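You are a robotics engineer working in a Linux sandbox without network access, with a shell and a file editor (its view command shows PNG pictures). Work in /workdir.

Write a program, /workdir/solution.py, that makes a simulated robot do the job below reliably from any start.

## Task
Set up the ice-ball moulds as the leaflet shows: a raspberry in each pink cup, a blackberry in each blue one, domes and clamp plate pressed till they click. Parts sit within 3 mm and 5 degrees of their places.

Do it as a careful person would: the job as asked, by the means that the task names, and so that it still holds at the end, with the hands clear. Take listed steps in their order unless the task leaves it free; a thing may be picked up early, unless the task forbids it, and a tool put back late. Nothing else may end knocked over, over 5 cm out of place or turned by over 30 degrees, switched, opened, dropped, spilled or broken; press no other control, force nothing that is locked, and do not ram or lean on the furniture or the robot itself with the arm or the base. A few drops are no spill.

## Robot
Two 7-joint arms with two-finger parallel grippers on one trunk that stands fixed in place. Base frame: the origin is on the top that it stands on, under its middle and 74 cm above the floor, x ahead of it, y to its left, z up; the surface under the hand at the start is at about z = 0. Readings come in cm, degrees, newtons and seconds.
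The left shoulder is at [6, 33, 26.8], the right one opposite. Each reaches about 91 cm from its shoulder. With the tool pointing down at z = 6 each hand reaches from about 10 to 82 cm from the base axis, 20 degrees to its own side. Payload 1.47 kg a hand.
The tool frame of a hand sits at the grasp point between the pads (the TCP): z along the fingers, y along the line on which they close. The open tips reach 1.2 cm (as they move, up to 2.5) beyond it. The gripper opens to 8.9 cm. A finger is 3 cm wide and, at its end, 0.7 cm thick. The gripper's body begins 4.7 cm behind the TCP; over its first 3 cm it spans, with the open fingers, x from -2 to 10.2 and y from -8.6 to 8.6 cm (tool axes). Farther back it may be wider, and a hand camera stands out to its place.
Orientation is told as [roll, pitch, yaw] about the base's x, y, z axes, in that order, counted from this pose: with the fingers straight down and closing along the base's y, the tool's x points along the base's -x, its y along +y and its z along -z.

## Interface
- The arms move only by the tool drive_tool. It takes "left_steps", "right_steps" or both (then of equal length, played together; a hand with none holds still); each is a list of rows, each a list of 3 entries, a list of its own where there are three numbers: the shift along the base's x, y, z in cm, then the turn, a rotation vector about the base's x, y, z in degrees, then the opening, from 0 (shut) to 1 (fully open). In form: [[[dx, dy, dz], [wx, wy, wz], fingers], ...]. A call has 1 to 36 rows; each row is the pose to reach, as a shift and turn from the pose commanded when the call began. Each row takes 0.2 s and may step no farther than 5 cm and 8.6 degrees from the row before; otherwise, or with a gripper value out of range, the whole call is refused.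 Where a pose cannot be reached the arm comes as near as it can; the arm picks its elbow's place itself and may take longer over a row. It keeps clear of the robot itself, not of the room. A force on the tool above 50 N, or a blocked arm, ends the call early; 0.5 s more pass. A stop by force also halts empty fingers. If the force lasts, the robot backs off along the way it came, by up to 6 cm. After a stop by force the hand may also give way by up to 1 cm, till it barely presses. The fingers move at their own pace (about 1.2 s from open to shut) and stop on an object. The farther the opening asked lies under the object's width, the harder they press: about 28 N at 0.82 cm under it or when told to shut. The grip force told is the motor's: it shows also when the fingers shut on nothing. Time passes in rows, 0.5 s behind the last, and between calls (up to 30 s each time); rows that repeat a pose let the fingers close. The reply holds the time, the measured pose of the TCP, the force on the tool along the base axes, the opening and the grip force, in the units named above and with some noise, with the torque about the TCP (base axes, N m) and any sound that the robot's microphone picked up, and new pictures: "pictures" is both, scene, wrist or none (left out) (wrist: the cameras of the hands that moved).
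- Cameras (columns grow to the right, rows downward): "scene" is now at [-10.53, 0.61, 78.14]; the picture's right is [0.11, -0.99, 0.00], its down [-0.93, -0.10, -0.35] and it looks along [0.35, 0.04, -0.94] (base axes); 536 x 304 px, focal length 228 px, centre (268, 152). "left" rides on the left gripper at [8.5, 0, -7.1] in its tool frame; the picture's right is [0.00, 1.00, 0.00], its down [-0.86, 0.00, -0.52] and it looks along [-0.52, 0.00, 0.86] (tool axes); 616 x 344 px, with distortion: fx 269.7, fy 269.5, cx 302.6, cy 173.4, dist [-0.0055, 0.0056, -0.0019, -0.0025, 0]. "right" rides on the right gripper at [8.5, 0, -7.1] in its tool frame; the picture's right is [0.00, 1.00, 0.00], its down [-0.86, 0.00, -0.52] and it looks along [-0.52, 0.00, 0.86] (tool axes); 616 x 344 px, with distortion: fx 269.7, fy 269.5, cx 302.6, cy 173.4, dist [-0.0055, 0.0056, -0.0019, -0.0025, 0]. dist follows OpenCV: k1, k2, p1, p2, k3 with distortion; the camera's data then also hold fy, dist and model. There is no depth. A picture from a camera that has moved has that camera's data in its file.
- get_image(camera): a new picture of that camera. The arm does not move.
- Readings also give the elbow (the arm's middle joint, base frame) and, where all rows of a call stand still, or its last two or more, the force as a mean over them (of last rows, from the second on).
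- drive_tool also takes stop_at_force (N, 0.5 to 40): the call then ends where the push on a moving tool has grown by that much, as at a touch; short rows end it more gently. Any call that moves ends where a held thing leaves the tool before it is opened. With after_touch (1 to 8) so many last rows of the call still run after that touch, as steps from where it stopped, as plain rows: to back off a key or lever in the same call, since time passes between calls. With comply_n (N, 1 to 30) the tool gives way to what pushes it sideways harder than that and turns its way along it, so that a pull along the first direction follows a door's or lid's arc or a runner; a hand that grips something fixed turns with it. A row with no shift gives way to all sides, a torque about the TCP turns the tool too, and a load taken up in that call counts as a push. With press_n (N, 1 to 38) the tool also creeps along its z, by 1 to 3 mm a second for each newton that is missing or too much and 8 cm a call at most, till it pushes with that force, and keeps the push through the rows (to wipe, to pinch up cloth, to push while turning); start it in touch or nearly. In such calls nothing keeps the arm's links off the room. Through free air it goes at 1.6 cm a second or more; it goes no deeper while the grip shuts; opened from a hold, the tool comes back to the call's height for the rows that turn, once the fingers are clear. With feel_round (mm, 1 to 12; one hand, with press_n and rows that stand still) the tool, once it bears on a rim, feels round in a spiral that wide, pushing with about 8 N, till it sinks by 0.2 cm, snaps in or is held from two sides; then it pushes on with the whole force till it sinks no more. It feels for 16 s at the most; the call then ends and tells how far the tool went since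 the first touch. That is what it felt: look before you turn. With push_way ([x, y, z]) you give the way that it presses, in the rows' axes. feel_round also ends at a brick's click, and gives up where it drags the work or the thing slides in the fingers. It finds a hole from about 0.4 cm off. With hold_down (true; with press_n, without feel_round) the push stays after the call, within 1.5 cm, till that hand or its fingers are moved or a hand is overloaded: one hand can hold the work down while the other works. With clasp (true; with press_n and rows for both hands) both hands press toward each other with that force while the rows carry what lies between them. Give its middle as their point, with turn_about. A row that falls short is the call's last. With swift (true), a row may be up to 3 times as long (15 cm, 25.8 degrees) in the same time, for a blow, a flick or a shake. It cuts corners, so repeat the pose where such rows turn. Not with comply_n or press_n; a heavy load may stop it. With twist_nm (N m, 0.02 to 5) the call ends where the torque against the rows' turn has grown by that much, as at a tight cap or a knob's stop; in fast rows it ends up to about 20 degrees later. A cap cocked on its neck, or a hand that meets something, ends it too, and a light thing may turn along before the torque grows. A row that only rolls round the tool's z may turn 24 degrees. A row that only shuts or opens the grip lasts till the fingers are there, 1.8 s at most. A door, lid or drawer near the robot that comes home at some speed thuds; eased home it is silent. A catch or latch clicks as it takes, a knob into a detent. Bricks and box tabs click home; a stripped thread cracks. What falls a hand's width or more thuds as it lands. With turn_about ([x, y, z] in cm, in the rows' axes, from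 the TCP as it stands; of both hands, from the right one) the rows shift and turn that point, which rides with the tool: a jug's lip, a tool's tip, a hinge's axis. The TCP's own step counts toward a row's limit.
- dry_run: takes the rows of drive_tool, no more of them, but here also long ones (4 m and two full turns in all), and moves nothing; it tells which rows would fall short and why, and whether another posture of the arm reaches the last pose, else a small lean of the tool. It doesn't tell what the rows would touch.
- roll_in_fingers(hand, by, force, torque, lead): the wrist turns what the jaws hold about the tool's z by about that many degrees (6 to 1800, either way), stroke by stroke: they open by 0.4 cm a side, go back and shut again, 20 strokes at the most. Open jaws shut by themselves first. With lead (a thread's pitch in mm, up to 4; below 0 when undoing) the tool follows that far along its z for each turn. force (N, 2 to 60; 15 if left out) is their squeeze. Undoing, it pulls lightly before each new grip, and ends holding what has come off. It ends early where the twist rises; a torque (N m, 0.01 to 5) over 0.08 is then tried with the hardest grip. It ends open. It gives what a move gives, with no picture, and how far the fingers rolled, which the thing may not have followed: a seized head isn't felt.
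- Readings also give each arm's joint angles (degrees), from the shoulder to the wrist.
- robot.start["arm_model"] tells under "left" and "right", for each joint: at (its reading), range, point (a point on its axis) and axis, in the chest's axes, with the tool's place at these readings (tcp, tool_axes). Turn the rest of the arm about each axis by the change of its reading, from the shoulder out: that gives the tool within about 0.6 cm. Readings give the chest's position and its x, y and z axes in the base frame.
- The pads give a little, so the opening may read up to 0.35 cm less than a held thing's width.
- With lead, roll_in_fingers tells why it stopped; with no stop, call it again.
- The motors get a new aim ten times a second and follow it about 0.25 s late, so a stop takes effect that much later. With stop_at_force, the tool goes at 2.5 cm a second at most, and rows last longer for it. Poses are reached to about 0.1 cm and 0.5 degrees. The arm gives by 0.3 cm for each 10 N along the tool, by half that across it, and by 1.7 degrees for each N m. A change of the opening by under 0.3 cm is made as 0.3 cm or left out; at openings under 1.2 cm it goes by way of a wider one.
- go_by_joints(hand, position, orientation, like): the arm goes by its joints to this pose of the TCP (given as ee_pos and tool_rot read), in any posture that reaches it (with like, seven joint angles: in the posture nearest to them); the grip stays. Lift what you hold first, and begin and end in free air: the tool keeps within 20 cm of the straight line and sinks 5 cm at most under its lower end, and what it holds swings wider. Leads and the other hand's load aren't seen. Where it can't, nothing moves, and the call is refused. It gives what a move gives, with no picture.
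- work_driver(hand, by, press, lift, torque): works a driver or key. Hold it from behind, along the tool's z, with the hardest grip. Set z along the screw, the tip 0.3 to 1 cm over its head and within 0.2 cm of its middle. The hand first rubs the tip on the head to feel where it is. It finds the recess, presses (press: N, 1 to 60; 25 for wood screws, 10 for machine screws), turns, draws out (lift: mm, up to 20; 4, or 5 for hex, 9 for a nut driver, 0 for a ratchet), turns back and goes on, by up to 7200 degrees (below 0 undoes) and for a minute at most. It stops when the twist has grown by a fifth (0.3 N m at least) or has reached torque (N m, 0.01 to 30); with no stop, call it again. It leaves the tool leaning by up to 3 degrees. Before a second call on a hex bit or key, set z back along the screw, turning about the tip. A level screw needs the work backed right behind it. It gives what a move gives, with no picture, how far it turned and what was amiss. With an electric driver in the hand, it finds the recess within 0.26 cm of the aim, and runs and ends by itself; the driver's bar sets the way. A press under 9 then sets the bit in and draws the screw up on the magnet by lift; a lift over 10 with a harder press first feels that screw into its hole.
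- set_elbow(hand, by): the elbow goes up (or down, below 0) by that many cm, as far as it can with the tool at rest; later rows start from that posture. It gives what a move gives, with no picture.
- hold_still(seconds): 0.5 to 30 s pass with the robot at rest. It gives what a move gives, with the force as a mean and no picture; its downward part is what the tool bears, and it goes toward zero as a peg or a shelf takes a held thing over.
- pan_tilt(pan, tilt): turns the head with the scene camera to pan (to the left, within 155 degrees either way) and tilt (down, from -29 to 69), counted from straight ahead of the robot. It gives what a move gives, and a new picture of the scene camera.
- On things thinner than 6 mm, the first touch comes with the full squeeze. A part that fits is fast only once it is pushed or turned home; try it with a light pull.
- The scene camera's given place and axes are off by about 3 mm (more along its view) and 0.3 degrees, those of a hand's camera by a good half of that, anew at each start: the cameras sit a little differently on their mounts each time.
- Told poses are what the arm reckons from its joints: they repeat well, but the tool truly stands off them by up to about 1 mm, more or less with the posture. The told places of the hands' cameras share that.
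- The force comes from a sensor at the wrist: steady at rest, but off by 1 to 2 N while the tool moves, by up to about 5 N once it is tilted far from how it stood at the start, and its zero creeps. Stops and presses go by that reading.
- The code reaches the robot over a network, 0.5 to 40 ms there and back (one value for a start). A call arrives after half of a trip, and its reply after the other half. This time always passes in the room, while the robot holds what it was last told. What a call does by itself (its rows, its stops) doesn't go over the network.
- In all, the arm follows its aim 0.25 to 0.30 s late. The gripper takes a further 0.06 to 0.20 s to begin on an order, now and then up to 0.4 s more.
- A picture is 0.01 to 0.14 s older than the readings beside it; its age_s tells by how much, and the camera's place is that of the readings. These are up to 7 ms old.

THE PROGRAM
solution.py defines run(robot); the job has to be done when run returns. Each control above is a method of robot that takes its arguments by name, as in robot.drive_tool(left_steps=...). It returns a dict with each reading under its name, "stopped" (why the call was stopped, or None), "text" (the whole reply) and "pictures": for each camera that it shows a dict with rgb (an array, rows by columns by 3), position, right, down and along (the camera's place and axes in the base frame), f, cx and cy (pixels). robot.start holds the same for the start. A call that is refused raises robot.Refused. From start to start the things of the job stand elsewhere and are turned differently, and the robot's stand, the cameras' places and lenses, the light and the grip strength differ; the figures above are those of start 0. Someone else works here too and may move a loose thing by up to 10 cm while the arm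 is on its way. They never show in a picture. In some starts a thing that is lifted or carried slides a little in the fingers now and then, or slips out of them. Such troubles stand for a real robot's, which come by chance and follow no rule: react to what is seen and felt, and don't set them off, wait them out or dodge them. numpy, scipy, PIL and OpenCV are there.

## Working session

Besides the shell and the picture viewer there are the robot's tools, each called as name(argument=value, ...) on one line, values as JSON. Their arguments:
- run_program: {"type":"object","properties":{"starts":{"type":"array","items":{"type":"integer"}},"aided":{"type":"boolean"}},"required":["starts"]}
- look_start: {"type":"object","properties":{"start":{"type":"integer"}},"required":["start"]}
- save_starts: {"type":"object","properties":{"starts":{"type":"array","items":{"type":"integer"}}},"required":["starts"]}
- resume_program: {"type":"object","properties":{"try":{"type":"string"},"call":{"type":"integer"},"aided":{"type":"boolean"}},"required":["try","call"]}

Start 0 reads:
time_s: 0.0
left_ee_pos: [33.91, 41.25, 34.28]
left_tool_rot: [0.0, 0.0, 0.0]
left_ft_force: [0.0, 0.0, 0.0]
left_moment: [0.0, 0.0, 0.0]
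left_gripper_width: 8.87
left_finger_force: 0.1
left_joint angles: [-38.9, -38.2, 15.2, 130.0, 9.4, 87.3, 152.7]
left_elbow: [-4.12, 23.0, 53.0]
right_ee_pos: [46.26, 1.93, 29.01]
right_tool_rot: [0.0, 0.0, 0.0]
right_ft_force: [0.0, 0.0, 0.0]
right_moment: [0.0, 0.0, 0.0]
right_gripper_width: 8.87
right_finger_force: 0.0
right_joint angles: [32.7, 10.8, 9.2, 93.6, -1.8, 75.8, -137.8]
right_elbow: [14.48, -26.59, 54.6]
chest position: [0.0, 0.0, 26.77]
chest axes: [[1.0, 0.0, 0.0], [0.0, 1.0, 0.0], [0.0, 0.0, 1.0]]
head pan, tilt: [6.3, 69.5]
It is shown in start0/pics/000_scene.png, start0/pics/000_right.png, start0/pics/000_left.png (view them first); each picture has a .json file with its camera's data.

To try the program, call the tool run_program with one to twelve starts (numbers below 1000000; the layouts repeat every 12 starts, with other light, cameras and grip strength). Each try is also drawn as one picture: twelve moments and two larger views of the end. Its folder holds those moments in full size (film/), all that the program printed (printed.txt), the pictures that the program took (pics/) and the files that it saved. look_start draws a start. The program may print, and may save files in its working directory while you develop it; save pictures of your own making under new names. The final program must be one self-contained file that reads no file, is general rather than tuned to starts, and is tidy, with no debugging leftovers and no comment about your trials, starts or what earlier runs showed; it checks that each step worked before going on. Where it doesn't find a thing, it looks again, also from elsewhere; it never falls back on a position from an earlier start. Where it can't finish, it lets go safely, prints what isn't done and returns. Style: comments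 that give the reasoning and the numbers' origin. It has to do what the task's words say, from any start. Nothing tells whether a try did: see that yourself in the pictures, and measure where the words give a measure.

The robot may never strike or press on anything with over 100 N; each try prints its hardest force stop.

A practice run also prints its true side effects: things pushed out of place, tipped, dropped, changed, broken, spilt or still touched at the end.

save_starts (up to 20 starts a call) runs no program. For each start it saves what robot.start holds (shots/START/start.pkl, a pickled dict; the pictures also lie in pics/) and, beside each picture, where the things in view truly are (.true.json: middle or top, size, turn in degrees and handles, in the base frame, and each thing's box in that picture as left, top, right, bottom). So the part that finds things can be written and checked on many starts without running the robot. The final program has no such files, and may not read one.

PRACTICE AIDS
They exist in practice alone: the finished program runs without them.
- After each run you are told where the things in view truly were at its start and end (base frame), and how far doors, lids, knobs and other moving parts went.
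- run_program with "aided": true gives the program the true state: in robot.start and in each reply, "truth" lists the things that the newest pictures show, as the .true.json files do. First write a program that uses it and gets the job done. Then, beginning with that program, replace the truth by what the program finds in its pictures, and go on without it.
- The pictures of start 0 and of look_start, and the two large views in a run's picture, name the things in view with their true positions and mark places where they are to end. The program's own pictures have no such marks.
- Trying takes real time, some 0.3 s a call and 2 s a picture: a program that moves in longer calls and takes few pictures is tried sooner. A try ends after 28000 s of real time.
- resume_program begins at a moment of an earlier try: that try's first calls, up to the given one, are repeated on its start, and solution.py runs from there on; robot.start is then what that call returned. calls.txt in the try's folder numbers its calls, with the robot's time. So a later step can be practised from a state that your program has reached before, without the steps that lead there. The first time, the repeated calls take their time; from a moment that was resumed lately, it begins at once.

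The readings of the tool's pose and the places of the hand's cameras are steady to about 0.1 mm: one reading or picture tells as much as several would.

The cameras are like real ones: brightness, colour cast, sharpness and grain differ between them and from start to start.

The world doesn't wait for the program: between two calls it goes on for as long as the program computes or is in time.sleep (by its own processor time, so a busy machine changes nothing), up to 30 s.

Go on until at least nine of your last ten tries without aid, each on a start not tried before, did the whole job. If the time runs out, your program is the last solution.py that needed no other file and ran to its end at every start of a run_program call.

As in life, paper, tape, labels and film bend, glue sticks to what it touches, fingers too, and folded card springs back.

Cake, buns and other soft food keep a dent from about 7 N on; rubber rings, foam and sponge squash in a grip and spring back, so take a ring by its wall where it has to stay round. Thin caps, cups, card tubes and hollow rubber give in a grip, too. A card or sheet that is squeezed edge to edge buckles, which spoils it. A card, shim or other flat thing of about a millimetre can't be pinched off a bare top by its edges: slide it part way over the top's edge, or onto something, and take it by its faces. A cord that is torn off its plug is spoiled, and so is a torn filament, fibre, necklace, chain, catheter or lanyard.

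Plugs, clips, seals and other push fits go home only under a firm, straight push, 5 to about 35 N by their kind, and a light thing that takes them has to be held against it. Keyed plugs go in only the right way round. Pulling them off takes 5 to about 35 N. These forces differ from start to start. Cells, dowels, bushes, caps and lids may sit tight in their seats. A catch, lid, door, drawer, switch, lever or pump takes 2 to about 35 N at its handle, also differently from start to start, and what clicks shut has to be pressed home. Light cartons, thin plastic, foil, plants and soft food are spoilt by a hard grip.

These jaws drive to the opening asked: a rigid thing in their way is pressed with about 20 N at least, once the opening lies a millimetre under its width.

```bash
cd /workdir; ls -laR . | head -50; for f in start0/pics/*.json; do echo $f; cat $f; echo; done; nproc; free -g; python3 -c "import cv2, numpy, scipy; print(cv2.__version__, numpy.__version__, scipy.__version__)"
```

```text
.:
total 16
drwxr-xr-x  4 agent agent 4096 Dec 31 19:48 .
drwxr-xr-x 22 root  root  4096 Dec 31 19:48 ..
drwxr-xr-x  2 agent agent 4096 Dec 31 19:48 pics
drwxr-xr-x  3 agent agent 4096 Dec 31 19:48 start0

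./pics:
total 8
drwxr-xr-x 2 agent agent 4096 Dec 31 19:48 .
drwxr-xr-x 4 agent agent 4096 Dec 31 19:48 ..

./start0:
total 12
drwxr-xr-x 3 agent agent 4096 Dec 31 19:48 .
drwxr-xr-x 4 agent agent 4096 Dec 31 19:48 ..
drwxr-xr-x 2 agent agent 4096 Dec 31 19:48 pics

./start0/pics:
total 836
drwxr-xr-x 2 agent agent   4096 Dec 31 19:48 .
drwxr-xr-x 3 agent agent   4096 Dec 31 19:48 ..
-rw-r--r-- 1 agent agent    268 Jan  1  1970 000_left.json
-rw-r--r-- 1 agent agent 283309 Jan  1  1970 000_left.png
-rw-r--r-- 1 agent agent    273 Jan  1  1970 000_right.json
-rw-r--r-- 1 agent agent 302481 Jan  1  1970 000_right.png
-rw-r--r-- 1 agent agent    194 Jan  1  1970 000_scene.json
-rw-r--r-- 1 agent agent 244039 Jan  1  1970 000_scene.png
start0/pics/000_left.json
{"position": [25.37, 41.25, 41.43], "right": [0.0018, 1.0, 0.0], "down": [0.856, -0.0016, 0.5169], "along": [0.5169, -0.0008, -0.856], "f": 269.7, "cx": 302.6, "cy": 173.4, "fy": 269.5, "dist": [-0.0055, 0.0056, -0.0019, -0.0025, 0], "model": "radial", "age_s": 0.047}
start0/pics/000_right.json
{"position": [37.55, 1.97, 36.15], "right": [0.0023, 1.0, -0.0002], "down": [0.8561, -0.0019, 0.5168], "along": [0.5168, -0.0013, -0.8561], "f": 269.7, "cx": 302.6, "cy": 173.4, "fy": 269.5, "dist": [-0.0055, 0.0056, -0.0019, -0.0025, 0], "model": "radial", "age_s": 0.037}
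start0/pics/000_scene.json
{"position": [-10.53, 0.61, 78.14], "right": [0.1096, -0.994, 0.0], "down": [-0.9308, -0.1027, -0.3509], "along": [0.3488, 0.0385, -0.9364], "f": 228.0, "cx": 268.0, "cy": 152.0, "age_s": 0.048}
2
               total        used        free      shared  buff/cache   available
Mem:               3           0           3           0           0           3
Swap:              0           0           0
4.12.0 2.3.5 1.16.1
```

View /workdir/start0/pics/000_scene.png

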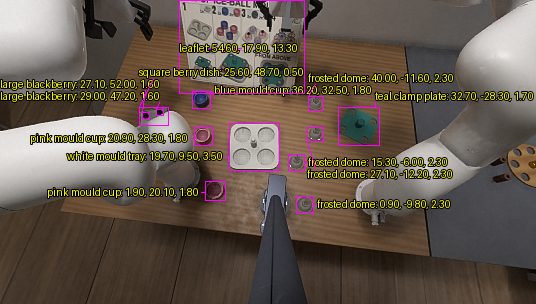

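View /workdir/start0/pics/000_right.png

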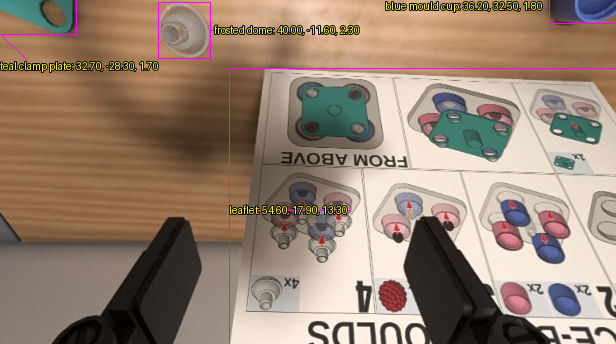

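View /workdir/start0/pics/000_left.png

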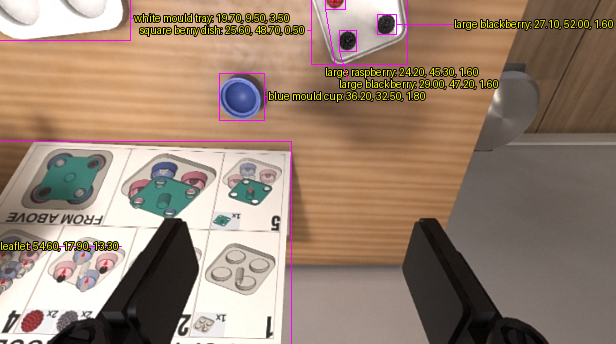

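save_starts(starts=[0,1,2,3,4,5,6,7,8,9,10,11])

```text
shots/0: start.pkl, pics/000_scene.true.json, pics/000_right.true.json, pics/000_left.true.json
shots/1: start.pkl, pics/000_scene.true.json, pics/000_right.true.json, pics/000_left.true.json
shots/2: start.pkl, pics/000_scene.true.json, pics/000_right.true.json, pics/000_left.true.json
shots/3: start.pkl, pics/000_scene.true.json, pics/000_right.true.json, pics/000_left.true.json
shots/4: start.pkl, pics/000_scene.true.json, pics/000_right.true.json, pics/000_left.true.json
shots/5: start.pkl, pics/000_scene.true.json, pics/000_right.true.json, pics/000_left.true.json
shots/6: start.pkl, pics/000_scene.true.json, pics/000_right.true.json, pics/000_left.true.json
shots/7: start.pkl, pics/000_scene.true.json, pics/000_right.true.json, pics/000_left.true.json
shots/8: start.pkl, pics/000_scene.true.json, pics/000_right.true.json, pics/000_left.true.json
shots/9: start.pkl, pics/000_scene.true.json, pics/000_right.true.json, pics/000_left.true.json
shots/10: start.pkl, pics/000_scene.true.json, pics/000_right.true.json, pics/000_left.true.json
shots/11: start.pkl, pics/000_scene.true.json, pics/000_right.true.json, pics/000_left.true.json
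```

```bash
cd /workdir; ls -R shots/0; cat shots/0/pics/000_scene.true.json; echo; cat shots/0/pics/000_left.true.json; python3 -c "
import pickle
d=pickle.load(open('shots/0/start.pkl','rb'))
for k,v in d.items():
    if k=='pictures':
        for c,p in v.items(): print(c,{a:(b if a!='rgb' else b.shape) for a,b in p.items()})
    else: print(k,repr(v))
"
```

```text
shots/0:
pics
start.pkl

shots/0/pics:
000_left.json
000_left.png
000_left.true.json
000_right.json
000_right.png
000_right.true.json
000_scene.json
000_scene.png
000_scene.true.json
{"time_s": 0.0, "things": [{"name": "white mould tray", "centre": [19.7, 9.5, 3.5], "size": [17.6, 17.6, 7.1], "yaw": -84.0, "tilt": 0, "foot_top_z": [0.0, 7.1], "box": [229, 123, 279, 170]}, {"name": "pink mould cup", "centre": [1.9, 20.1, 1.8], "size": [5.8, 5.8, 3.6], "yaw": -62.0, "tilt": 0, "foot_top_z": [0.0, 3.6], "box": [205, 181, 225, 200]}, {"name": "pink mould cup", "centre": [20.9, 28.3, 1.8], "size": [5.8, 5.8, 3.6], "yaw": 10.0, "tilt": 0, "foot_top_z": [0.0, 3.6], "box": [194, 127, 212, 145]}, {"name": "large raspberry", "centre": [24.2, 45.3, 1.6], "size": [2.2, 2.2, 2.3], "yaw": -18.0, "tilt": 0, "foot_top_z": [0.4, 2.7]}, {"name": "large blackberry", "centre": [29.0, 47.2, 1.6], "size": [2.2, 2.2, 2.3], "yaw": 32.0, "tilt": 0, "foot_top_z": [0.4, 2.7], "box": [156, 109, 163, 115]}, {"name": "blue mould cup", "centre": [36.2, 32.5, 1.8], "size": [5.8, 5.8, 3.6], "yaw": -79.0, "tilt": 0, "foot_top_z": [0.0, 3.6], "box": [192, 91, 210, 108]}, {"name": "large blackberry", "centre": [27.1, 52.0, 1.6], "size": [2.2, 2.2, 2.3], "yaw": 82.0, "tilt": 0, "foot_top_z": [0.4, 2.7], "box": [142, 112, 149, 119]}, {"name": "frosted dome", "centre": [15.3, -6.0, 2.3], "size": [5.6, 5.6, 4.6], "yaw": -106.0, "tilt": 0, "foot_top_z":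 [0.0, 4.6], "box": [288, 154, 304, 170]}, {"name": "frosted dome", "centre": [0.9, -9.8, 2.3], "size": [5.6, 5.6, 4.6], "yaw": -123.0, "tilt": 0, "foot_top_z": [0.0, 4.6], "box": [296, 196, 313, 213]}, {"name": "frosted dome", "centre": [27.1, -12.2, 2.3], "size": [5.6, 5.6, 4.6], "yaw": 45.0, "tilt": 0, "foot_top_z": [0.0, 4.6], "box": [307, 127, 323, 141]}, {"name": "frosted dome", "centre": [40.0, -11.6, 2.3], "size": [5.6, 5.6, 4.6], "yaw": -178.0, "tilt": 0, "foot_top_z": [0.0, 4.6], "box": [308, 96, 322, 110]}, {"name": "teal clamp plate", "centre": [32.7, -28.3, 1.7], "size": [12.6, 12.6, 3.4], "yaw": -114.0, "tilt": 0, "foot_top_z": [0.0, 3.4], "box": [338, 107, 379, 145]}, {"name": "leaflet", "centre": [54.6, 17.9, 13.3], "size": [42.0, 19.3, 26.5], "yaw": -92.0, "tilt": 0, "foot_top_z": [0.0, 26.5], "box": [179, 0, 304, 93]}, {"name": "square berry dish", "centre": [25.6, 48.7, 0.5], "size": [10.6, 10.6, 0.9], "yaw": -68.0, "tilt": 0, "foot_top_z": [0.0, 0.9], "box": [139, 107, 168, 125]}]}
{"time_s": 0.0, "things": [{"name": "white mould tray", "centre": [19.7, 9.5, 3.5], "size": [17.6, 17.6, 7.1], "yaw": -84.0, "tilt": 0, "foot_top_z": [0.0, 7.1], "box": [-22, -9, 130, 40]}, {"name": "pink mould cup", "centre": [1.9, 20.1, 1.8], "size": [5.8, 5.8, 3.6], "yaw": -62.0, "tilt": 0, "foot_top_z": [0.0, 3.6]}, {"name": "pink mould cup", "centre": [20.9, 28.3, 1.8], "size": [5.8, 5.8, 3.6], "yaw": 10.0, "tilt": 0, "foot_top_z": [0.0, 3.6]}, {"name": "large raspberry", "centre": [24.2, 45.3, 1.6], "size": [2.2, 2.2, 2.3], "yaw": -18.0, "tilt": 0, "foot_top_z": [0.4, 2.7], "box": [325, -6, 345, 9]}, {"name": "large blackberry", "centre": [29.0, 47.2, 1.6], "size": [2.2, 2.2, 2.3], "yaw": 32.0, "tilt": 0, "foot_top_z": [0.4, 2.7], "box": [339, 30, 356, 51]}, {"name":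 "blue mould cup", "centre": [36.2, 32.5, 1.8], "size": [5.8, 5.8, 3.6], "yaw": -79.0, "tilt": 0, "foot_top_z": [0.0, 3.6], "box": [219, 73, 264, 120]}, {"name": "large blackberry", "centre": [27.1, 52.0, 1.6], "size": [2.2, 2.2, 2.3], "yaw": 82.0, "tilt": 0, "foot_top_z": [0.4, 2.7], "box": [377, 14, 396, 34]}, {"name": "frosted dome", "centre": [15.3, -6.0, 2.3], "size": [5.6, 5.6, 4.6], "yaw": -106.0, "tilt": 0, "foot_top_z": [0.0, 4.6]}, {"name": "frosted dome", "centre": [0.9, -9.8, 2.3], "size": [5.6, 5.6, 4.6], "yaw": -123.0, "tilt": 0, "foot_top_z": [0.0, 4.6]}, {"name": "frosted dome", "centre": [27.1, -12.2, 2.3], "size": [5.6, 5.6, 4.6], "yaw": 45.0, "tilt": 0, "foot_top_z": [0.0, 4.6]}, {"name": "frosted dome", "centre": [40.0, -11.6, 2.3], "size": [5.6, 5.6, 4.6], "yaw": -178.0, "tilt": 0, "foot_top_z": [0.0, 4.6]}, {"name": "teal clamp plate", "centre": [32.7, -28.3, 1.7], "size": [12.6, 12.6, 3.4], "yaw": -114.0, "tilt": 0, "foot_top_z": [0.0, 3.4]}, {"name": "leaflet", "centre": [54.6, 17.9, 13.3], "size": [42.0, 19.3, 26.5], "yaw": -92.0, "tilt": 0, "foot_top_z": [0.0, 26.5], "box": [-20, 141, 291, 353]}, {"name": "square berry dish", "centre": [25.6, 48.7, 0.5], "size": [10.6, 10.6, 0.9], "yaw": -68.0, "tilt": 0, "foot_top_z": [0.0, 0.9], "box": [311, -6, 407, 64]}]}stopped None
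text 'time_s: 0.0\nleft_ee_pos: [33.91, 41.25, 34.28]\nleft_tool_rot: [0.0, 0.0, 0.0]\nleft_ft_force: [0.0, 0.0, 0.0]\nleft_moment: [0.0, 0.0, 0.0]\nleft_gripper_width: 8.87\nleft_finger_force: 0.1\nleft_joint angles: [-38.9, -38.2, 15.2, 130.0, 9.4, 87.3, 152.7]\nleft_elbow: [-4.12, 23.0, 53.0]\nright_ee_pos: [46.26, 1.93, 29.01]\nright_tool_rot: [0.0, 0.0, 0.0]\nright_ft_force: [0.0, 0.0, 0.0]\nright_moment: [0.0, 0.0, 0.0]\nright_gripper_width: 8.87\nright_finger_force: 0.0\nright_joint angles: [32.7, 10.8, 9.2, 93.6, -1.8, 75.8, -137.8]\nright_elbow: [14.48, -26.59, 54.6]\nchest position: [0.0, 0.0, 26.77]\nchest axes: [[1.0, 0.0, 0.0], [0.0, 1.0, 0.0], [0.0, 0.0, 1.0]]\nhead pan, tilt: [6.3, 69.5]'
time_s 0.0
left_ee_pos [33.91, 41.25, 34.28]
left_tool_rot [0.0, 0.0, 0.0]
left_ft_force [0.0, 0.0, 0.0]
left_moment [0.0, 0.0, 0.0]
left_gripper_width 8.87
left_finger_force 0.1
left_joint angles [-38.9, -38.2, 15.2, 130.0, 9.4, 87.3, 152.7]
left_elbow [-4.12, 23.0, 53.0]
right_ee_pos [46.26, 1.93, 29.01]
right_tool_rot [0.0, 0.0, 0.0]
right_ft_force [0.0, 0.0, 0.0]
right_moment [0.0, 0.0, 0.0]
right_gripper_width 8.87
right_finger_force 0.0
right_joint angles [32.7, 10.8, 9.2, 93.6, -1.8, 75.8, -137.8]
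right_elbow [14.48, -26.59, 54.6]
chest position [0.0, 0.0, 26.77]
chest axes [[1.0, 0.0, 0.0], [0.0, 1.0, 0.0], [0.0, 0.0, 1.0]]
head pan, tilt [6.3, 69.5]
scene {'position': array([-10.53,   0.61,  78.14]), 'right': array([ 0.1096, -0.994 ,  0.    ]), 'down': array([-0.9308, -0.1027, -0.3509]), 'along': array([ 0.3488,  0.0385, -0.9364]), 'f': 228.0, 'cx': 268.0, 'cy': 152.0, 'age_s': 0.048, 'rgb': (304, 536, 3)}
right {'position': array([37.55,  1.97, 36.15]), 'right': array([ 2.3e-03,  1.0e+00, -2.0e-04]), 'down': array([ 0.8561, -0.0019,  0.5168]), 'along': array([ 0.5168, -0.0013, -0.8561]), 'f': 269.7, 'cx': 302.6, 'cy': 173.4, 'fy': 269.5, 'dist': array([-0.0055,  0.0056, -0.0019, -0.0025,  0.    ]), 'model': 'radial', 'age_s': 0.037, 'rgb': (344, 616, 3)}
left {'position': array([25.37, 41.25, 41.43]), 'right': array([0.0018, 1.    , 0.    ]), 'down': array([ 0.856 , -0.0016,  0.5169]), 'along': array([ 5.169e-01, -8.000e-04, -8.560e-01]), 'f': 269.7, 'cx': 302.6, 'cy': 173.4, 'fy': 269.5, 'dist': array([-0.0055,  0.0056, -0.0019, -0.0025,  0.    ]), 'model': 'radial', 'age_s': 0.047, 'rgb': (344, 616, 3)}
arm_model {'left': {'at': [-38.88, -38.22, 15.2, 130.01, 9.37, 87.28, 152.75], 'range': [[-175.0, 175.0], [-116.0, 118.0], [-175.0, 175.0], [-3.0, 181.0], [-175.0, 175.0], [-95.0, 178.0], [-175.0, 175.0]], 'point': [[6.0, 33.0, 0.0], [6.0, 33.0, 0.0], [-8.11, 21.62, 23.02], [-4.15, 23.05, 26.16], [27.16, 37.78, 32.16], [27.16, 37.78, 32.16], [33.91, 41.26, 22.45]], 'axis': [[0.0, 0.0, -1.0], [-0.6277, 0.7785, 0.0], [0.4816, 0.3883, -0.7856], [-0.4454, 0.8805, 0.1622], [-0.8878, -0.4578, 0.0478], [-0.4584, 0.8888, -0.0004], [0.0001, 0.0006, 1.0]], 'slides': [False, False, False, False, False, False, False], 'tcp': [33.91, 41.25, 7.48], 'tool_axes': [[-1.0, -0.0005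, 0.0001], [-0.0005, 1.0, -0.0006], [-0.0001, -0.0006, -1.0]]}, 'right': {'at': [32.7, 10.85, 9.22, 93.55, -1.78, 75.78, -137.81], 'range': [[-175.0, 175.0], [-116.0, 118.0], [-175.0, 175.0], [-3.0, 181.0], [-175.0, 175.0], [-95.0, 178.0], [-175.0, 175.0]], 'point': [[6.0, -33.0, 0.0], [6.0, -33.0, 0.0], [10.64, -30.02, 28.78], [14.47, -26.56, 27.8], [40.64, -3.17, 26.88], [40.64, -3.17, 26.88], [46.26, 1.94, 17.17]], 'axis': [[0.0, 0.0, 1.0], [-0.5403, 0.8415, 0.0], [0.1584, 0.1017, 0.9821], [-0.6657, 0.7457, 0.0301], [0.718, 0.651, -0.2463], [-0.6716, 0.7409, 0.0001], [-0.0006, -0.0004, -1.0]], 'slides': [False, False, False, False, False, False, False], 'tcp': [46.25, 1.93, 2.19], 'tool_axes': [[-1.0, -0.0001, 0.0006], [-0.0001, 1.0, -0.0004], [-0.0006, -0.0004, -1.0]]}}
```

```bash
cd /workdir; mkdir -p dev view; cat > dev/dump.py <<'E'
import json,glob,pickle,cv2,numpy as np
for s in range(12):
    print('start',s)
    seen={}
    for c in ['scene','left','right']:
        for t in json.load(open(f'shots/{s}/pics/000_{c}.true.json'))['things']:
            seen[(t['name'],tuple(t['centre']))]=t
    for k,t in sorted(seen.items()): print('  ',t['name'],t['centre'],t['size'],t['yaw'],t['foot_top_z'])
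    d=pickle.load(open(f'shots/{s}/start.pkl','rb'))
    print('  ',d['left_ee_pos'],d['right_ee_pos'],d['head pan, tilt'],d['chest position'],d['pictures']['scene']['position'],d['pictures']['scene']['f'],d['pictures']['left']['f'],d['pictures']['left']['rgb'].shape, d['left_tool_rot'], d['right_tool_rot'])
ims=[cv2.imread(f'shots/{s}/pics/000_scene.png') for s in range(12)]
print([i.shape for i in ims])
E
python3 dev/dump.py
```

```text
start 0
   blue mould cup [36.2, 32.5, 1.8] [5.8, 5.8, 3.6] -79.0 [0.0, 3.6]
   frosted dome [0.9, -9.8, 2.3] [5.6, 5.6, 4.6] -123.0 [0.0, 4.6]
   frosted dome [15.3, -6.0, 2.3] [5.6, 5.6, 4.6] -106.0 [0.0, 4.6]
   frosted dome [27.1, -12.2, 2.3] [5.6, 5.6, 4.6] 45.0 [0.0, 4.6]
   frosted dome [40.0, -11.6, 2.3] [5.6, 5.6, 4.6] -178.0 [0.0, 4.6]
   large blackberry [27.1, 52.0, 1.6] [2.2, 2.2, 2.3] 82.0 [0.4, 2.7]
   large blackberry [29.0, 47.2, 1.6] [2.2, 2.2, 2.3] 32.0 [0.4, 2.7]
   large raspberry [24.2, 45.3, 1.6] [2.2, 2.2, 2.3] -18.0 [0.4, 2.7]
   leaflet [54.6, 17.9, 13.3] [42.0, 19.3, 26.5] -92.0 [0.0, 26.5]
   pink mould cup [1.9, 20.1, 1.8] [5.8, 5.8, 3.6] -62.0 [0.0, 3.6]
   pink mould cup [20.9, 28.3, 1.8] [5.8, 5.8, 3.6] 10.0 [0.0, 3.6]
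   square berry dish [25.6, 48.7, 0.5] [10.6, 10.6, 0.9] -68.0 [0.0, 0.9]
   teal clamp plate [32.7, -28.3, 1.7] [12.6, 12.6, 3.4] -114.0 [0.0, 3.4]
   white mould tray [19.7, 9.5, 3.5] [17.6, 17.6, 7.1] -84.0 [0.0, 7.1]
   [33.91, 41.25, 34.28] [46.26, 1.93, 29.01] [6.3, 69.5] [0.0, 0.0, 26.77] [-10.53   0.61  78.14] 228.0 269.7 (344, 616, 3) [0.0, 0.0, 0.0] [0.0, 0.0, 0.0]
start 1
   blue mould cup [-3.4, -18.0, 1.8] [5.8, 5.8, 3.6] -45.0 [0.0, 3.6]
   blue mould cup [12.2, -4.8, 1.8] [5.8, 5.8, 3.6] 19.0 [0.0, 3.6]
   frosted dome [34.4, -33.3, 2.3] [5.6, 5.6, 4.6] 81.0 [0.0, 4.6]
   frosted dome [40.4, -50.3, 2.3] [5.6, 5.6, 4.6] -4.0 [0.0, 4.6]
   frosted dome [44.6, -30.2, 2.3] [5.6, 5.6, 4.6] -57.0 [0.0, 4.6]
   frosted dome [48.1, -18.4, 2.3] [5.6, 5.6, 4.6] -84.0 [0.0, 4.6]
   large blackberry [10.3, 18.8, 1.6] [2.2, 2.2, 2.3] 82.0 [0.4, 2.7]
   large raspberry [5.4, 16.9, 1.6] [2.2, 2.2, 2.3] -68.0 [0.4, 2.7]
   large raspberry [7.3, 12.0, 1.6] [2.2, 2.2, 2.3] -18.0 [0.4, 2.7]
   leaflet [50.2, 6.0, 13.3] [42.0, 19.3, 26.5] -48.0 [0.0, 26.5]
   pink mould cup [15.1, -25.6, 1.8] [5.8, 5.8, 3.6] 107.0 [0.0, 3.6]
   pink mould cup [20.8, 6.4, 1.8] [5.8, 5.8, 3.6] 28.0 [0.0, 3.6]
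   teal clamp plate [58.2, -43.8, 1.7] [12.6, 12.6, 3.4] 14.0 [0.0, 3.4]
   white mould tray [34.5, -10.1, 3.5] [17.6, 17.6, 7.1] 141.0 [0.0, 7.1]
   [46.26, -0.21, 25.9] [33.33, -50.93, 35.67] [-7.4, 65.5] [0.01, 0.0, 26.8] [-10.04  -0.77  78.55] 200.1 269.7 (344, 616, 3) [0.0, 0.0, -0.1] [0.1, -0.1, 0.0]
start 2
   blue mould cup [20.7, 42.2, 1.8] [5.8, 5.8, 3.6] -20.0 [0.0, 3.6]
   blue mould cup [42.3, 17.8, 1.8] [5.8, 5.8, 3.6] -123.0 [0.0, 3.6]
   frosted dome [27.7, -8.9, 2.3] [5.6, 5.6, 4.6] -86.0 [0.0, 4.6]
   frosted dome [29.6, -23.5, 2.3] [5.6, 5.6, 4.6] 72.0 [0.0, 4.6]
   frosted dome [38.9, -4.0, 2.3] [5.6, 5.6, 4.6] -178.0 [0.0, 4.6]
   frosted dome [40.6, -20.1, 2.3] [5.6, 5.6, 4.6] -94.0 [0.0, 4.6]
   large blackberry [34.5, 47.3, 1.6] [2.2, 2.2, 2.3] 82.0 [0.4, 2.7]
   large blackberry [36.4, 42.5, 1.6] [2.2, 2.2, 2.3] 32.0 [0.4, 2.7]
   large raspberry [29.7, 45.4, 1.6] [2.2, 2.2, 2.3] -68.0 [0.4, 2.7]
   large raspberry [31.6, 40.6, 1.6] [2.2, 2.2, 2.3] -18.0 [0.4, 2.7]
   leaflet [61.8, 14.8, 13.3] [42.0, 19.3, 26.5] -102.0 [0.0, 26.5]
   pink mould cup [17.5, 21.4, 1.8] [5.8, 5.8, 3.6] 161.0 [0.0, 3.6]
   pink mould cup [36.4, 30.9, 1.8] [5.8, 5.8, 3.6] -80.0 [0.0, 3.6]
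   square berry dish [33.0, 43.9, 0.5] [10.6, 10.6, 0.9] -68.0 [0.0, 0.9]
   teal clamp plate [34.3, -39.7, 1.7] [12.6, 12.6, 3.4] 116.0 [0.0, 3.4]
   white mould tray [23.9, 5.4, 3.5] [17.6, 17.6, 7.1] -96.0 [0.0, 7.1]
   [36.05, 29.04, 34.19] [46.23, 1.23, 35.21] [2.8, 62.6] [0.01, -0.01, 26.8] [-9.65  0.3  78.86] 203.0 269.7 (344, 616, 3) [0.0, 0.0, -0.1] [0.0, -0.1, 0.1]
start 3
   blue mould cup [15.9, -26.4, 1.8] [5.8, 5.8, 3.6] 48.0 [0.0, 3.6]
   blue mould cup [23.3, 3.1, 1.8] [5.8, 5.8, 3.6] -129.0 [0.0, 3.6]
   frosted dome [28.4, -32.3, 2.3] [5.6, 5.6, 4.6] -53.0 [0.0, 4.6]
   frosted dome [48.0, -31.6, 2.3] [5.6, 5.6, 4.6] 158.0 [0.0, 4.6]
   frosted dome [60.8, -49.3, 2.3] [5.6, 5.6, 4.6] -49.0 [0.0, 4.6]
   frosted dome [64.4, -30.9, 2.3] [5.6, 5.6, 4.6] 125.0 [0.0, 4.6]
   large blackberry [6.9, 18.7, 1.6] [2.2, 2.2, 2.3] 138.0 [0.4, 2.7]
   large blackberry [11.9, 17.6, 1.6] [2.2, 2.2, 2.3] 88.0 [0.4, 2.7]
   large raspberry [5.8, 13.6, 1.6] [2.2, 2.2, 2.3] -12.0 [0.4, 2.7]
   large raspberry [10.8, 12.5, 1.6] [2.2, 2.2, 2.3] 38.0 [0.4, 2.7]
   leaflet [60.9, -1.7, 13.3] [42.0, 19.3, 26.5] -52.0 [0.0, 26.5]
   pink mould cup [10.6, -5.1, 1.8] [5.8, 5.8, 3.6] -141.0 [0.0, 3.6]
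   pink mould cup [18.0, -10.7, 1.8] [5.8, 5.8, 3.6] 40.0 [0.0, 3.6]
   teal clamp plate [45.5, -62.9, 1.7] [12.6, 12.6, 3.4] -90.0 [0.0, 3.4]
   white mould tray [35.2, -18.2, 3.5] [17.6, 17.6, 7.1] -47.0 [0.0, 7.1]
   [49.2, -1.96, 26.47] [34.72, -40.62, 33.91] [-27.1, 63.8] [-0.0, -0.0, 26.8] [-10.46  -2.84  78.73] 228.7 269.7 (344, 616, 3) [0.0, 0.0, 0.0] [0.1, 0.0, 0.0]
start 4
   blue mould cup [11.7, 46.5, 1.8] [5.8, 5.8, 3.6] 89.0 [0.0, 3.6]
   blue mould cup [34.4, 31.1, 1.8] [5.8, 5.8, 3.6] -92.0 [0.0, 3.6]
   frosted dome [12.6, -20.8, 2.3] [5.6, 5.6, 4.6] 73.0 [0.0, 4.6]
   frosted dome [21.8, -17.8, 2.3] [5.6, 5.6, 4.6] 46.0 [0.0, 4.6]
   frosted dome [23.8, -2.2, 2.3] [5.6, 5.6, 4.6] -101.0 [0.0, 4.6]
   frosted dome [41.8, -1.8, 2.3] [5.6, 5.6, 4.6] 3.0 [0.0, 4.6]
   large blackberry [28.7, 54.2, 1.6] [2.2, 2.2, 2.3] 64.0 [0.4, 2.7]
   large blackberry [29.1, 49.0, 1.6] [2.2, 2.2, 2.3] 14.0 [0.4, 2.7]
   large raspberry [23.5, 53.8, 1.6] [2.2, 2.2, 2.3] -86.0 [0.4, 2.7]
   large raspberry [23.9, 48.6, 1.6] [2.2, 2.2, 2.3] -36.0 [0.4, 2.7]
   leaflet [58.4, 27.7, 13.3] [42.0, 19.3, 26.5] -98.0 [0.0, 26.5]
   pink mould cup [28.2, 66.0, 1.8] [5.8, 5.8, 3.6] -92.0 [0.0, 3.6]
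   pink mould cup [39.6, 47.8, 1.8] [5.8, 5.8, 3.6] -86.0 [0.0, 3.6]
   teal clamp plate [36.4, -24.1, 1.7] [12.6, 12.6, 3.4] -114.0 [0.0, 3.4]
   white mould tray [29.0, 16.1, 3.5] [17.6, 17.6, 7.1] 91.0 [0.0, 7.1]
   [6.84, 73.03, 35.66] [45.33, 9.12, 28.85] [12.0, 65.4] [-0.0, 0.0, 26.79] [-10.1    1.25  78.57] 192.7 269.7 (344, 616, 3) [0.0, 0.0, 0.0] [0.0, 0.1, 0.0]
start 5
   blue mould cup [12.0, -6.5, 1.8] [5.8, 5.8, 3.6] 52.0 [0.0, 3.6]
   blue mould cup [23.8, -2.9, 1.8] [5.8, 5.8, 3.6] -52.0 [0.0, 3.6]
   frosted dome [35.7, -31.9, 2.3] [5.6, 5.6, 4.6] -115.0 [0.0, 4.6]
   frosted dome [48.1, -32.3, 2.3] [5.6, 5.6, 4.6] 147.0 [0.0, 4.6]
   frosted dome [53.5, -25.4, 2.3] [5.6, 5.6, 4.6] 34.0 [0.0, 4.6]
   large blackberry [10.8, 17.8, 1.6] [2.2, 2.2, 2.3] 106.0 [0.4, 2.7]
   large blackberry [14.5, 14.1, 1.6] [2.2, 2.2, 2.3] 56.0 [0.4, 2.7]
   large raspberry [7.1, 14.1, 1.6] [2.2, 2.2, 2.3] -44.0 [0.4, 2.7]
   large raspberry [10.8, 10.4, 1.6] [2.2, 2.2, 2.3] 6.0 [0.4, 2.7]
   leaflet [52.5, 5.0, 13.3] [42.0, 19.3, 26.5] -36.0 [0.0, 26.5]
   pink mould cup [2.6, -12.0, 1.8] [5.8, 5.8, 3.6] -49.0 [0.0, 3.6]
   pink mould cup [14.8, -25.2, 1.8] [5.8, 5.8, 3.6] 5.0 [0.0, 3.6]
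   teal clamp plate [52.7, -54.7, 1.7] [12.6, 12.6, 3.4] -80.0 [0.0, 3.4]
   white mould tray [29.7, -16.6, 3.5] [17.6, 17.6, 7.1] -45.0 [0.0, 7.1]
   [45.76, -6.59, 22.53] [43.09, -47.36, 25.06] [-13.0, 64.5] [-0.0, 0.0, 26.81] [-10.02  -1.38  78.66] 230.7 269.7 (344, 616, 3) [0.0, 0.1, 0.1] [0.2, 0.1, -0.1]
start 6
   blue mould cup [31.7, 38.6, 1.8] [5.8, 5.8, 3.6] -74.0 [0.0, 3.6]
   blue mould cup [47.4, 25.3, 1.8] [5.8, 5.8, 3.6] 67.0 [0.0, 3.6]
   frosted dome [1.5, 13.8, 2.3] [5.6, 5.6, 4.6] -21.0 [0.0, 4.6]
   frosted dome [12.6, 22.4, 2.3] [5.6, 5.6, 4.6] 156.0 [0.0, 4.6]
   frosted dome [14.5, -4.8, 2.3] [5.6, 5.6, 4.6] 53.0 [0.0, 4.6]
   frosted dome [21.6, 2.4, 2.3] [5.6, 5.6, 4.6] 110.0 [0.0, 4.6]
   large blackberry [51.1, 48.0, 1.6] [2.2, 2.2, 2.3] -55.0 [0.4, 2.7]
   large blackberry [55.8, 50.3, 1.6] [2.2, 2.2, 2.3] -5.0 [0.4, 2.7]
   large raspberry [48.9, 52.7, 1.6] [2.2, 2.2, 2.3] -105.0 [0.4, 2.7]
   large raspberry [53.6, 55.0, 1.6] [2.2, 2.2, 2.3] -155.0 [0.4, 2.7]
   leaflet [60.9, 4.8, 13.3] [42.0, 19.3, 26.5] -124.0 [0.0, 26.5]
   pink mould cup [24.0, 31.7, 1.8] [5.8, 5.8, 3.6] 105.0 [0.0, 3.6]
   pink mould cup [54.3, 32.0, 1.8] [5.8, 5.8, 3.6] -63.0 [0.0, 3.6]
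   square berry dish [52.4, 51.5, 0.5] [10.6, 10.6, 0.9] -155.0 [0.0, 0.9]
   teal clamp plate [5.4, -13.7, 1.7] [12.6, 12.6, 3.4] -54.0 [0.0, 3.4]
   white mould tray [35.3, 14.4, 3.5] [17.6, 17.6, 7.1] -39.0 [0.0, 7.1]
   [37.94, 51.62, 31.07] [38.94, 4.5, 31.06] [7.8, 66.4] [0.0, -0.02, 26.8] [-10.16   0.79  78.46] 220.9 269.7 (344, 616, 3) [0.0, 0.0, 0.0] [-0.1, 0.0, 0.0]
start 7
   blue mould cup [3.4, 20.4, 1.8] [5.8, 5.8, 3.6] -121.0 [0.0, 3.6]
   blue mould cup [49.3, 8.8, 1.8] [5.8, 5.8, 3.6] -68.0 [0.0, 3.6]
   frosted dome [25.7, -24.6, 2.3] [5.6, 5.6, 4.6] 120.0 [0.0, 4.6]
   frosted dome [35.6, -23.8, 2.3] [5.6, 5.6, 4.6] 171.0 [0.0, 4.6]
   frosted dome [36.2, -51.8, 2.3] [5.6, 5.6, 4.6] -36.0 [0.0, 4.6]
   large blackberry [29.2, 18.9, 1.6] [2.2, 2.2, 2.3] 10.0 [0.4, 2.7]
   large blackberry [29.2, 24.1, 1.6] [2.2, 2.2, 2.3] 60.0 [0.4, 2.7]
   large raspberry [24.0, 18.9, 1.6] [2.2, 2.2, 2.3] -40.0 [0.4, 2.7]
   large raspberry [24.0, 24.1, 1.6] [2.2, 2.2, 2.3] -90.0 [0.4, 2.7]
   leaflet [59.1, -24.1, 13.3] [42.0, 19.3, 26.5] -69.0 [0.0, 26.5]
   pink mould cup [11.2, -11.0, 1.8] [5.8, 5.8, 3.6] -77.0 [0.0, 3.6]
   pink mould cup [18.8, 36.1, 1.8] [5.8, 5.8, 3.6] -120.0 [0.0, 3.6]
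   square berry dish [26.6, 21.5, 0.5] [10.6, 10.6, 0.9] -90.0 [0.0, 0.9]
   white mould tray [29.0, -7.6, 3.5] [17.6, 17.6, 7.1] 79.0 [0.0, 7.1]
   [46.23, -1.33, 26.99] [42.26, -50.59, 24.88] [-16.2, 64.9] [0.01, 0.0, 26.8] [-10.15  -1.69  78.62] 231.2 269.7 (344, 616, 3) [-0.1, -0.1, -0.1] [0.0, -0.1, 0.1]
start 8
   blue mould cup [43.7, 34.7, 1.8] [5.8, 5.8, 3.6] 10.0 [0.0, 3.6]
   blue mould cup [62.0, 36.4, 1.8] [5.8, 5.8, 3.6] -100.0 [0.0, 3.6]
   frosted dome [11.2, 15.4, 2.3] [5.6, 5.6, 4.6] 59.0 [0.0, 4.6]
   frosted dome [17.5, 5.8, 2.3] [5.6, 5.6, 4.6] -114.0 [0.0, 4.6]
   frosted dome [23.3, 26.2, 2.3] [5.6, 5.6, 4.6] 146.0 [0.0, 4.6]
   frosted dome [25.5, -3.6, 2.3] [5.6, 5.6, 4.6] -30.0 [0.0, 4.6]
   large blackberry [55.2, 42.2, 1.6] [2.2, 2.2, 2.3] -35.0 [0.4, 2.7]
   large blackberry [58.9, 45.9, 1.6] [2.2, 2.2, 2.3] 15.0 [0.4, 2.7]
   large raspberry [51.5, 45.9, 1.6] [2.2, 2.2, 2.3] -85.0 [0.4, 2.7]
   large raspberry [55.2, 49.6, 1.6] [2.2, 2.2, 2.3] -135.0 [0.4, 2.7]
   leaflet [54.5, 0.4, 13.3] [42.0, 19.3, 26.5] -132.0 [0.0, 26.5]
   pink mould cup [28.9, 33.7, 1.8] [5.8, 5.8, 3.6] 108.0 [0.0, 3.6]
   pink mould cup [31.1, 54.4, 1.8] [5.8, 5.8, 3.6] 160.0 [0.0, 3.6]
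   square berry dish [55.2, 45.9, 0.5] [10.6, 10.6, 0.9] -135.0 [0.0, 0.9]
   teal clamp plate [10.3, -15.0, 1.7] [12.6, 12.6, 3.4] -79.0 [0.0, 3.4]
   white mould tray [37.2, 15.3, 3.5] [17.6, 17.6, 7.1] -49.0 [0.0, 7.1]
   [38.7, 51.09, 33.95] [45.5, 8.38, 26.56] [13.9, 64.1] [-0.01, -0.01, 26.8] [-10.     1.48  78.7 ] 250.0 269.7 (344, 616, 3) [0.0, 0.0, 0.2] [-0.1, 0.0, 0.0]
start 9
   blue mould cup [-11.4, 1.1, 1.8] [5.8, 5.8, 3.6] 165.0 [0.0, 3.6]
   blue mould cup [-9.5, 26.5, 1.8] [5.8, 5.8, 3.6] 36.0 [0.0, 3.6]
   frosted dome [13.8, -23.1, 2.3] [5.6, 5.6, 4.6] 134.0 [0.0, 4.6]
   frosted dome [33.6, -23.0, 2.3] [5.6, 5.6, 4.6] -73.0 [0.0, 4.6]
   frosted dome [39.5, -32.2, 2.3] [5.6, 5.6, 4.6] 122.0 [0.0, 4.6]
   frosted dome [41.2, -48.3, 2.3] [5.6, 5.6, 4.6] 105.0 [0.0, 4.6]
   large blackberry [-3.5, 16.5, 1.6] [2.2, 2.2, 2.3] 105.0 [0.4, 2.7]
   large blackberry [0.2, 12.8, 1.6] [2.2, 2.2, 2.3] 55.0 [0.4, 2.7]
   large raspberry [-7.1, 12.8, 1.6] [2.2, 2.2, 2.3] -45.0 [0.4, 2.7]
   large raspberry [-3.5, 9.1, 1.6] [2.2, 2.2, 2.3] 5.0 [0.4, 2.7]
   leaflet [52.3, 2.4, 13.3] [42.0, 19.3, 26.5] -36.0 [0.0, 26.5]
   pink mould cup [9.4, 15.5, 1.8] [5.8, 5.8, 3.6] -77.0 [0.0, 3.6]
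   pink mould cup [11.9, 3.0, 1.8] [5.8, 5.8, 3.6] 21.0 [0.0, 3.6]
   teal clamp plate [64.6, -35.2, 1.7] [12.6, 12.6, 3.4] 11.0 [0.0, 3.4]
   white mould tray [24.6, -9.6, 3.5] [17.6, 17.6, 7.1] -52.0 [0.0, 7.1]
   [46.18, 2.86, 27.56] [33.42, -31.99, 35.51] [11.8, 64.2] [0.01, 0.01, 26.78] [-9.95  1.27 78.69] 211.3 269.7 (344, 616, 3) [0.0, 0.0, 0.0] [-0.1, 0.0, -0.2]
start 10
   blue mould cup [13.0, 16.0, 1.8] [5.8, 5.8, 3.6] -164.0 [0.0, 3.6]
   blue mould cup [43.1, 17.0, 1.8] [5.8, 5.8, 3.6] -92.0 [0.0, 3.6]
   frosted dome [15.7, -21.4, 2.3] [5.6, 5.6, 4.6] 19.0 [0.0, 4.6]
   frosted dome [26.2, -29.7, 2.3] [5.6, 5.6, 4.6] -59.0 [0.0, 4.6]
   frosted dome [44.4, -31.6, 2.3] [5.6, 5.6, 4.6] 3.0 [0.0, 4.6]
   large blackberry [28.7, 27.5, 1.6] [2.2, 2.2, 2.3] 61.0 [0.4, 2.7]
   large blackberry [28.8, 22.3, 1.6] [2.2, 2.2, 2.3] 11.0 [0.4, 2.7]
   large raspberry [23.5, 27.3, 1.6] [2.2, 2.2, 2.3] -89.0 [0.4, 2.7]
   large raspberry [23.6, 22.1, 1.6] [2.2, 2.2, 2.3] -39.0 [0.4, 2.7]
   leaflet [62.6, -18.8, 13.3] [42.0, 19.3, 26.5] -101.0 [0.0, 26.5]
   pink mould cup [17.6, 4.9, 1.8] [5.8, 5.8, 3.6] -122.0 [0.0, 3.6]
   pink mould cup [29.0, 1.0, 1.8] [5.8, 5.8, 3.6] 139.0 [0.0, 3.6]
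   square berry dish [26.2, 24.8, 0.5] [10.6, 10.6, 0.9] -89.0 [0.0, 0.9]
   white mould tray [32.2, -14.8, 3.5] [17.6, 17.6, 7.1] 88.0 [0.0, 7.1]
   [52.44, -0.35, 25.31] [43.37, -40.98, 30.77] [-16.4, 64.0] [-0.01, -0.01, 26.79] [-10.06  -1.75  78.71] 248.5 269.7 (344, 616, 3) [0.0, 0.0, 0.0] [0.0, 0.0, 0.0]
start 11
   blue mould cup [41.5, 51.1, 1.8] [5.8, 5.8, 3.6] -151.0 [0.0, 3.6]
   blue mould cup [57.5, 25.8, 1.8] [5.8, 5.8, 3.6] 31.0 [0.0, 3.6]
   frosted dome [15.7, 18.1, 2.3] [5.6, 5.6, 4.6] -139.0 [0.0, 4.6]
   frosted dome [20.8, -8.8, 2.3] [5.6, 5.6, 4.6] -97.0 [0.0, 4.6]
   frosted dome [26.7, 23.5, 2.3] [5.6, 5.6, 4.6] 54.0 [0.0, 4.6]
   frosted dome [27.6, 6.5, 2.3] [5.6, 5.6, 4.6] -105.0 [0.0, 4.6]
   large blackberry [57.1, 41.9, 1.6] [2.2, 2.2, 2.3] -58.0 [0.4, 2.7]
   large blackberry [61.9, 43.8, 1.6] [2.2, 2.2, 2.3] -8.0 [0.4, 2.7]
   large raspberry [55.1, 46.7, 1.6] [2.2, 2.2, 2.3] -108.0 [0.4, 2.7]
   large raspberry [59.9, 48.6, 1.6] [2.2, 2.2, 2.3] -158.0 [0.4, 2.7]
   leaflet [57.3, -2.4, 13.3] [42.0, 19.3, 26.5] -143.0 [0.0, 26.5]
   pink mould cup [36.4, 38.7, 1.8] [5.8, 5.8, 3.6] -127.0 [0.0, 3.6]
   pink mould cup [39.5, 62.0, 1.8] [5.8, 5.8, 3.6] 30.0 [0.0, 3.6]
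   square berry dish [58.5, 45.3, 0.5] [10.6, 10.6, 0.9] -158.0 [0.0, 0.9]
   teal clamp plate [1.0, -16.5, 1.7] [12.6, 12.6, 3.4] -52.0 [0.0, 3.4]
   white mould tray [42.5, 17.9, 3.5] [17.6, 17.6, 7.1] 131.0 [0.0, 7.1]
   [38.82, 45.38, 33.31] [46.28, 0.65, 32.07] [10.2, 67.3] [-0.0, -0.02, 26.81] [-10.32   1.02  78.36] 184.1 269.7 (344, 616, 3) [0.0, 0.0, 0.1] [0.0, 0.0, 0.1]
[(304, 536, 3), (304, 536, 3), (304, 536, 3), (304, 536, 3), (304, 536, 3), (304, 536, 3), (304, 536, 3), (304, 536, 3), (304, 536, 3), (304, 536, 3), (304, 536, 3), (304, 536, 3)]
```

```bash
cd /workdir; python3 - <<'E'
import cv2,numpy as np
ims=[cv2.imread(f'shots/{s}/pics/000_scene.png') for s in range(12)]
for s,i in enumerate(ims): cv2.putText(i,str(s),(5,20),0,0.7,(0,255,255),2)
cv2.imwrite('view/scenes.png',np.vstack([np.hstack(ims[r*3:r*3+3]) for r in range(4)]))
for c in ['left','right']:
    ims=[cv2.imread(f'shots/{s}/pics/000_{c}.png') for s in range(12)]
    for s,i in enumerate(ims): cv2.putText(i,str(s),(5,20),0,0.7,(0,255,255),2)
    cv2.imwrite(f'view/{c}s.png',np.vstack([np.hstack(ims[r*3:r*3+3]) for r in range(4)]))
i=cv2.imread('shots/0/pics/000_right.png'); i=cv2.rotate(i,cv2.ROTATE_180)
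cv2.imwrite('view/a.png',cv2.resize(i,None,fx=2.5,fy=2.5,interpolation=cv2.INTER_CUBIC))
E
```

```text
(no output)
```

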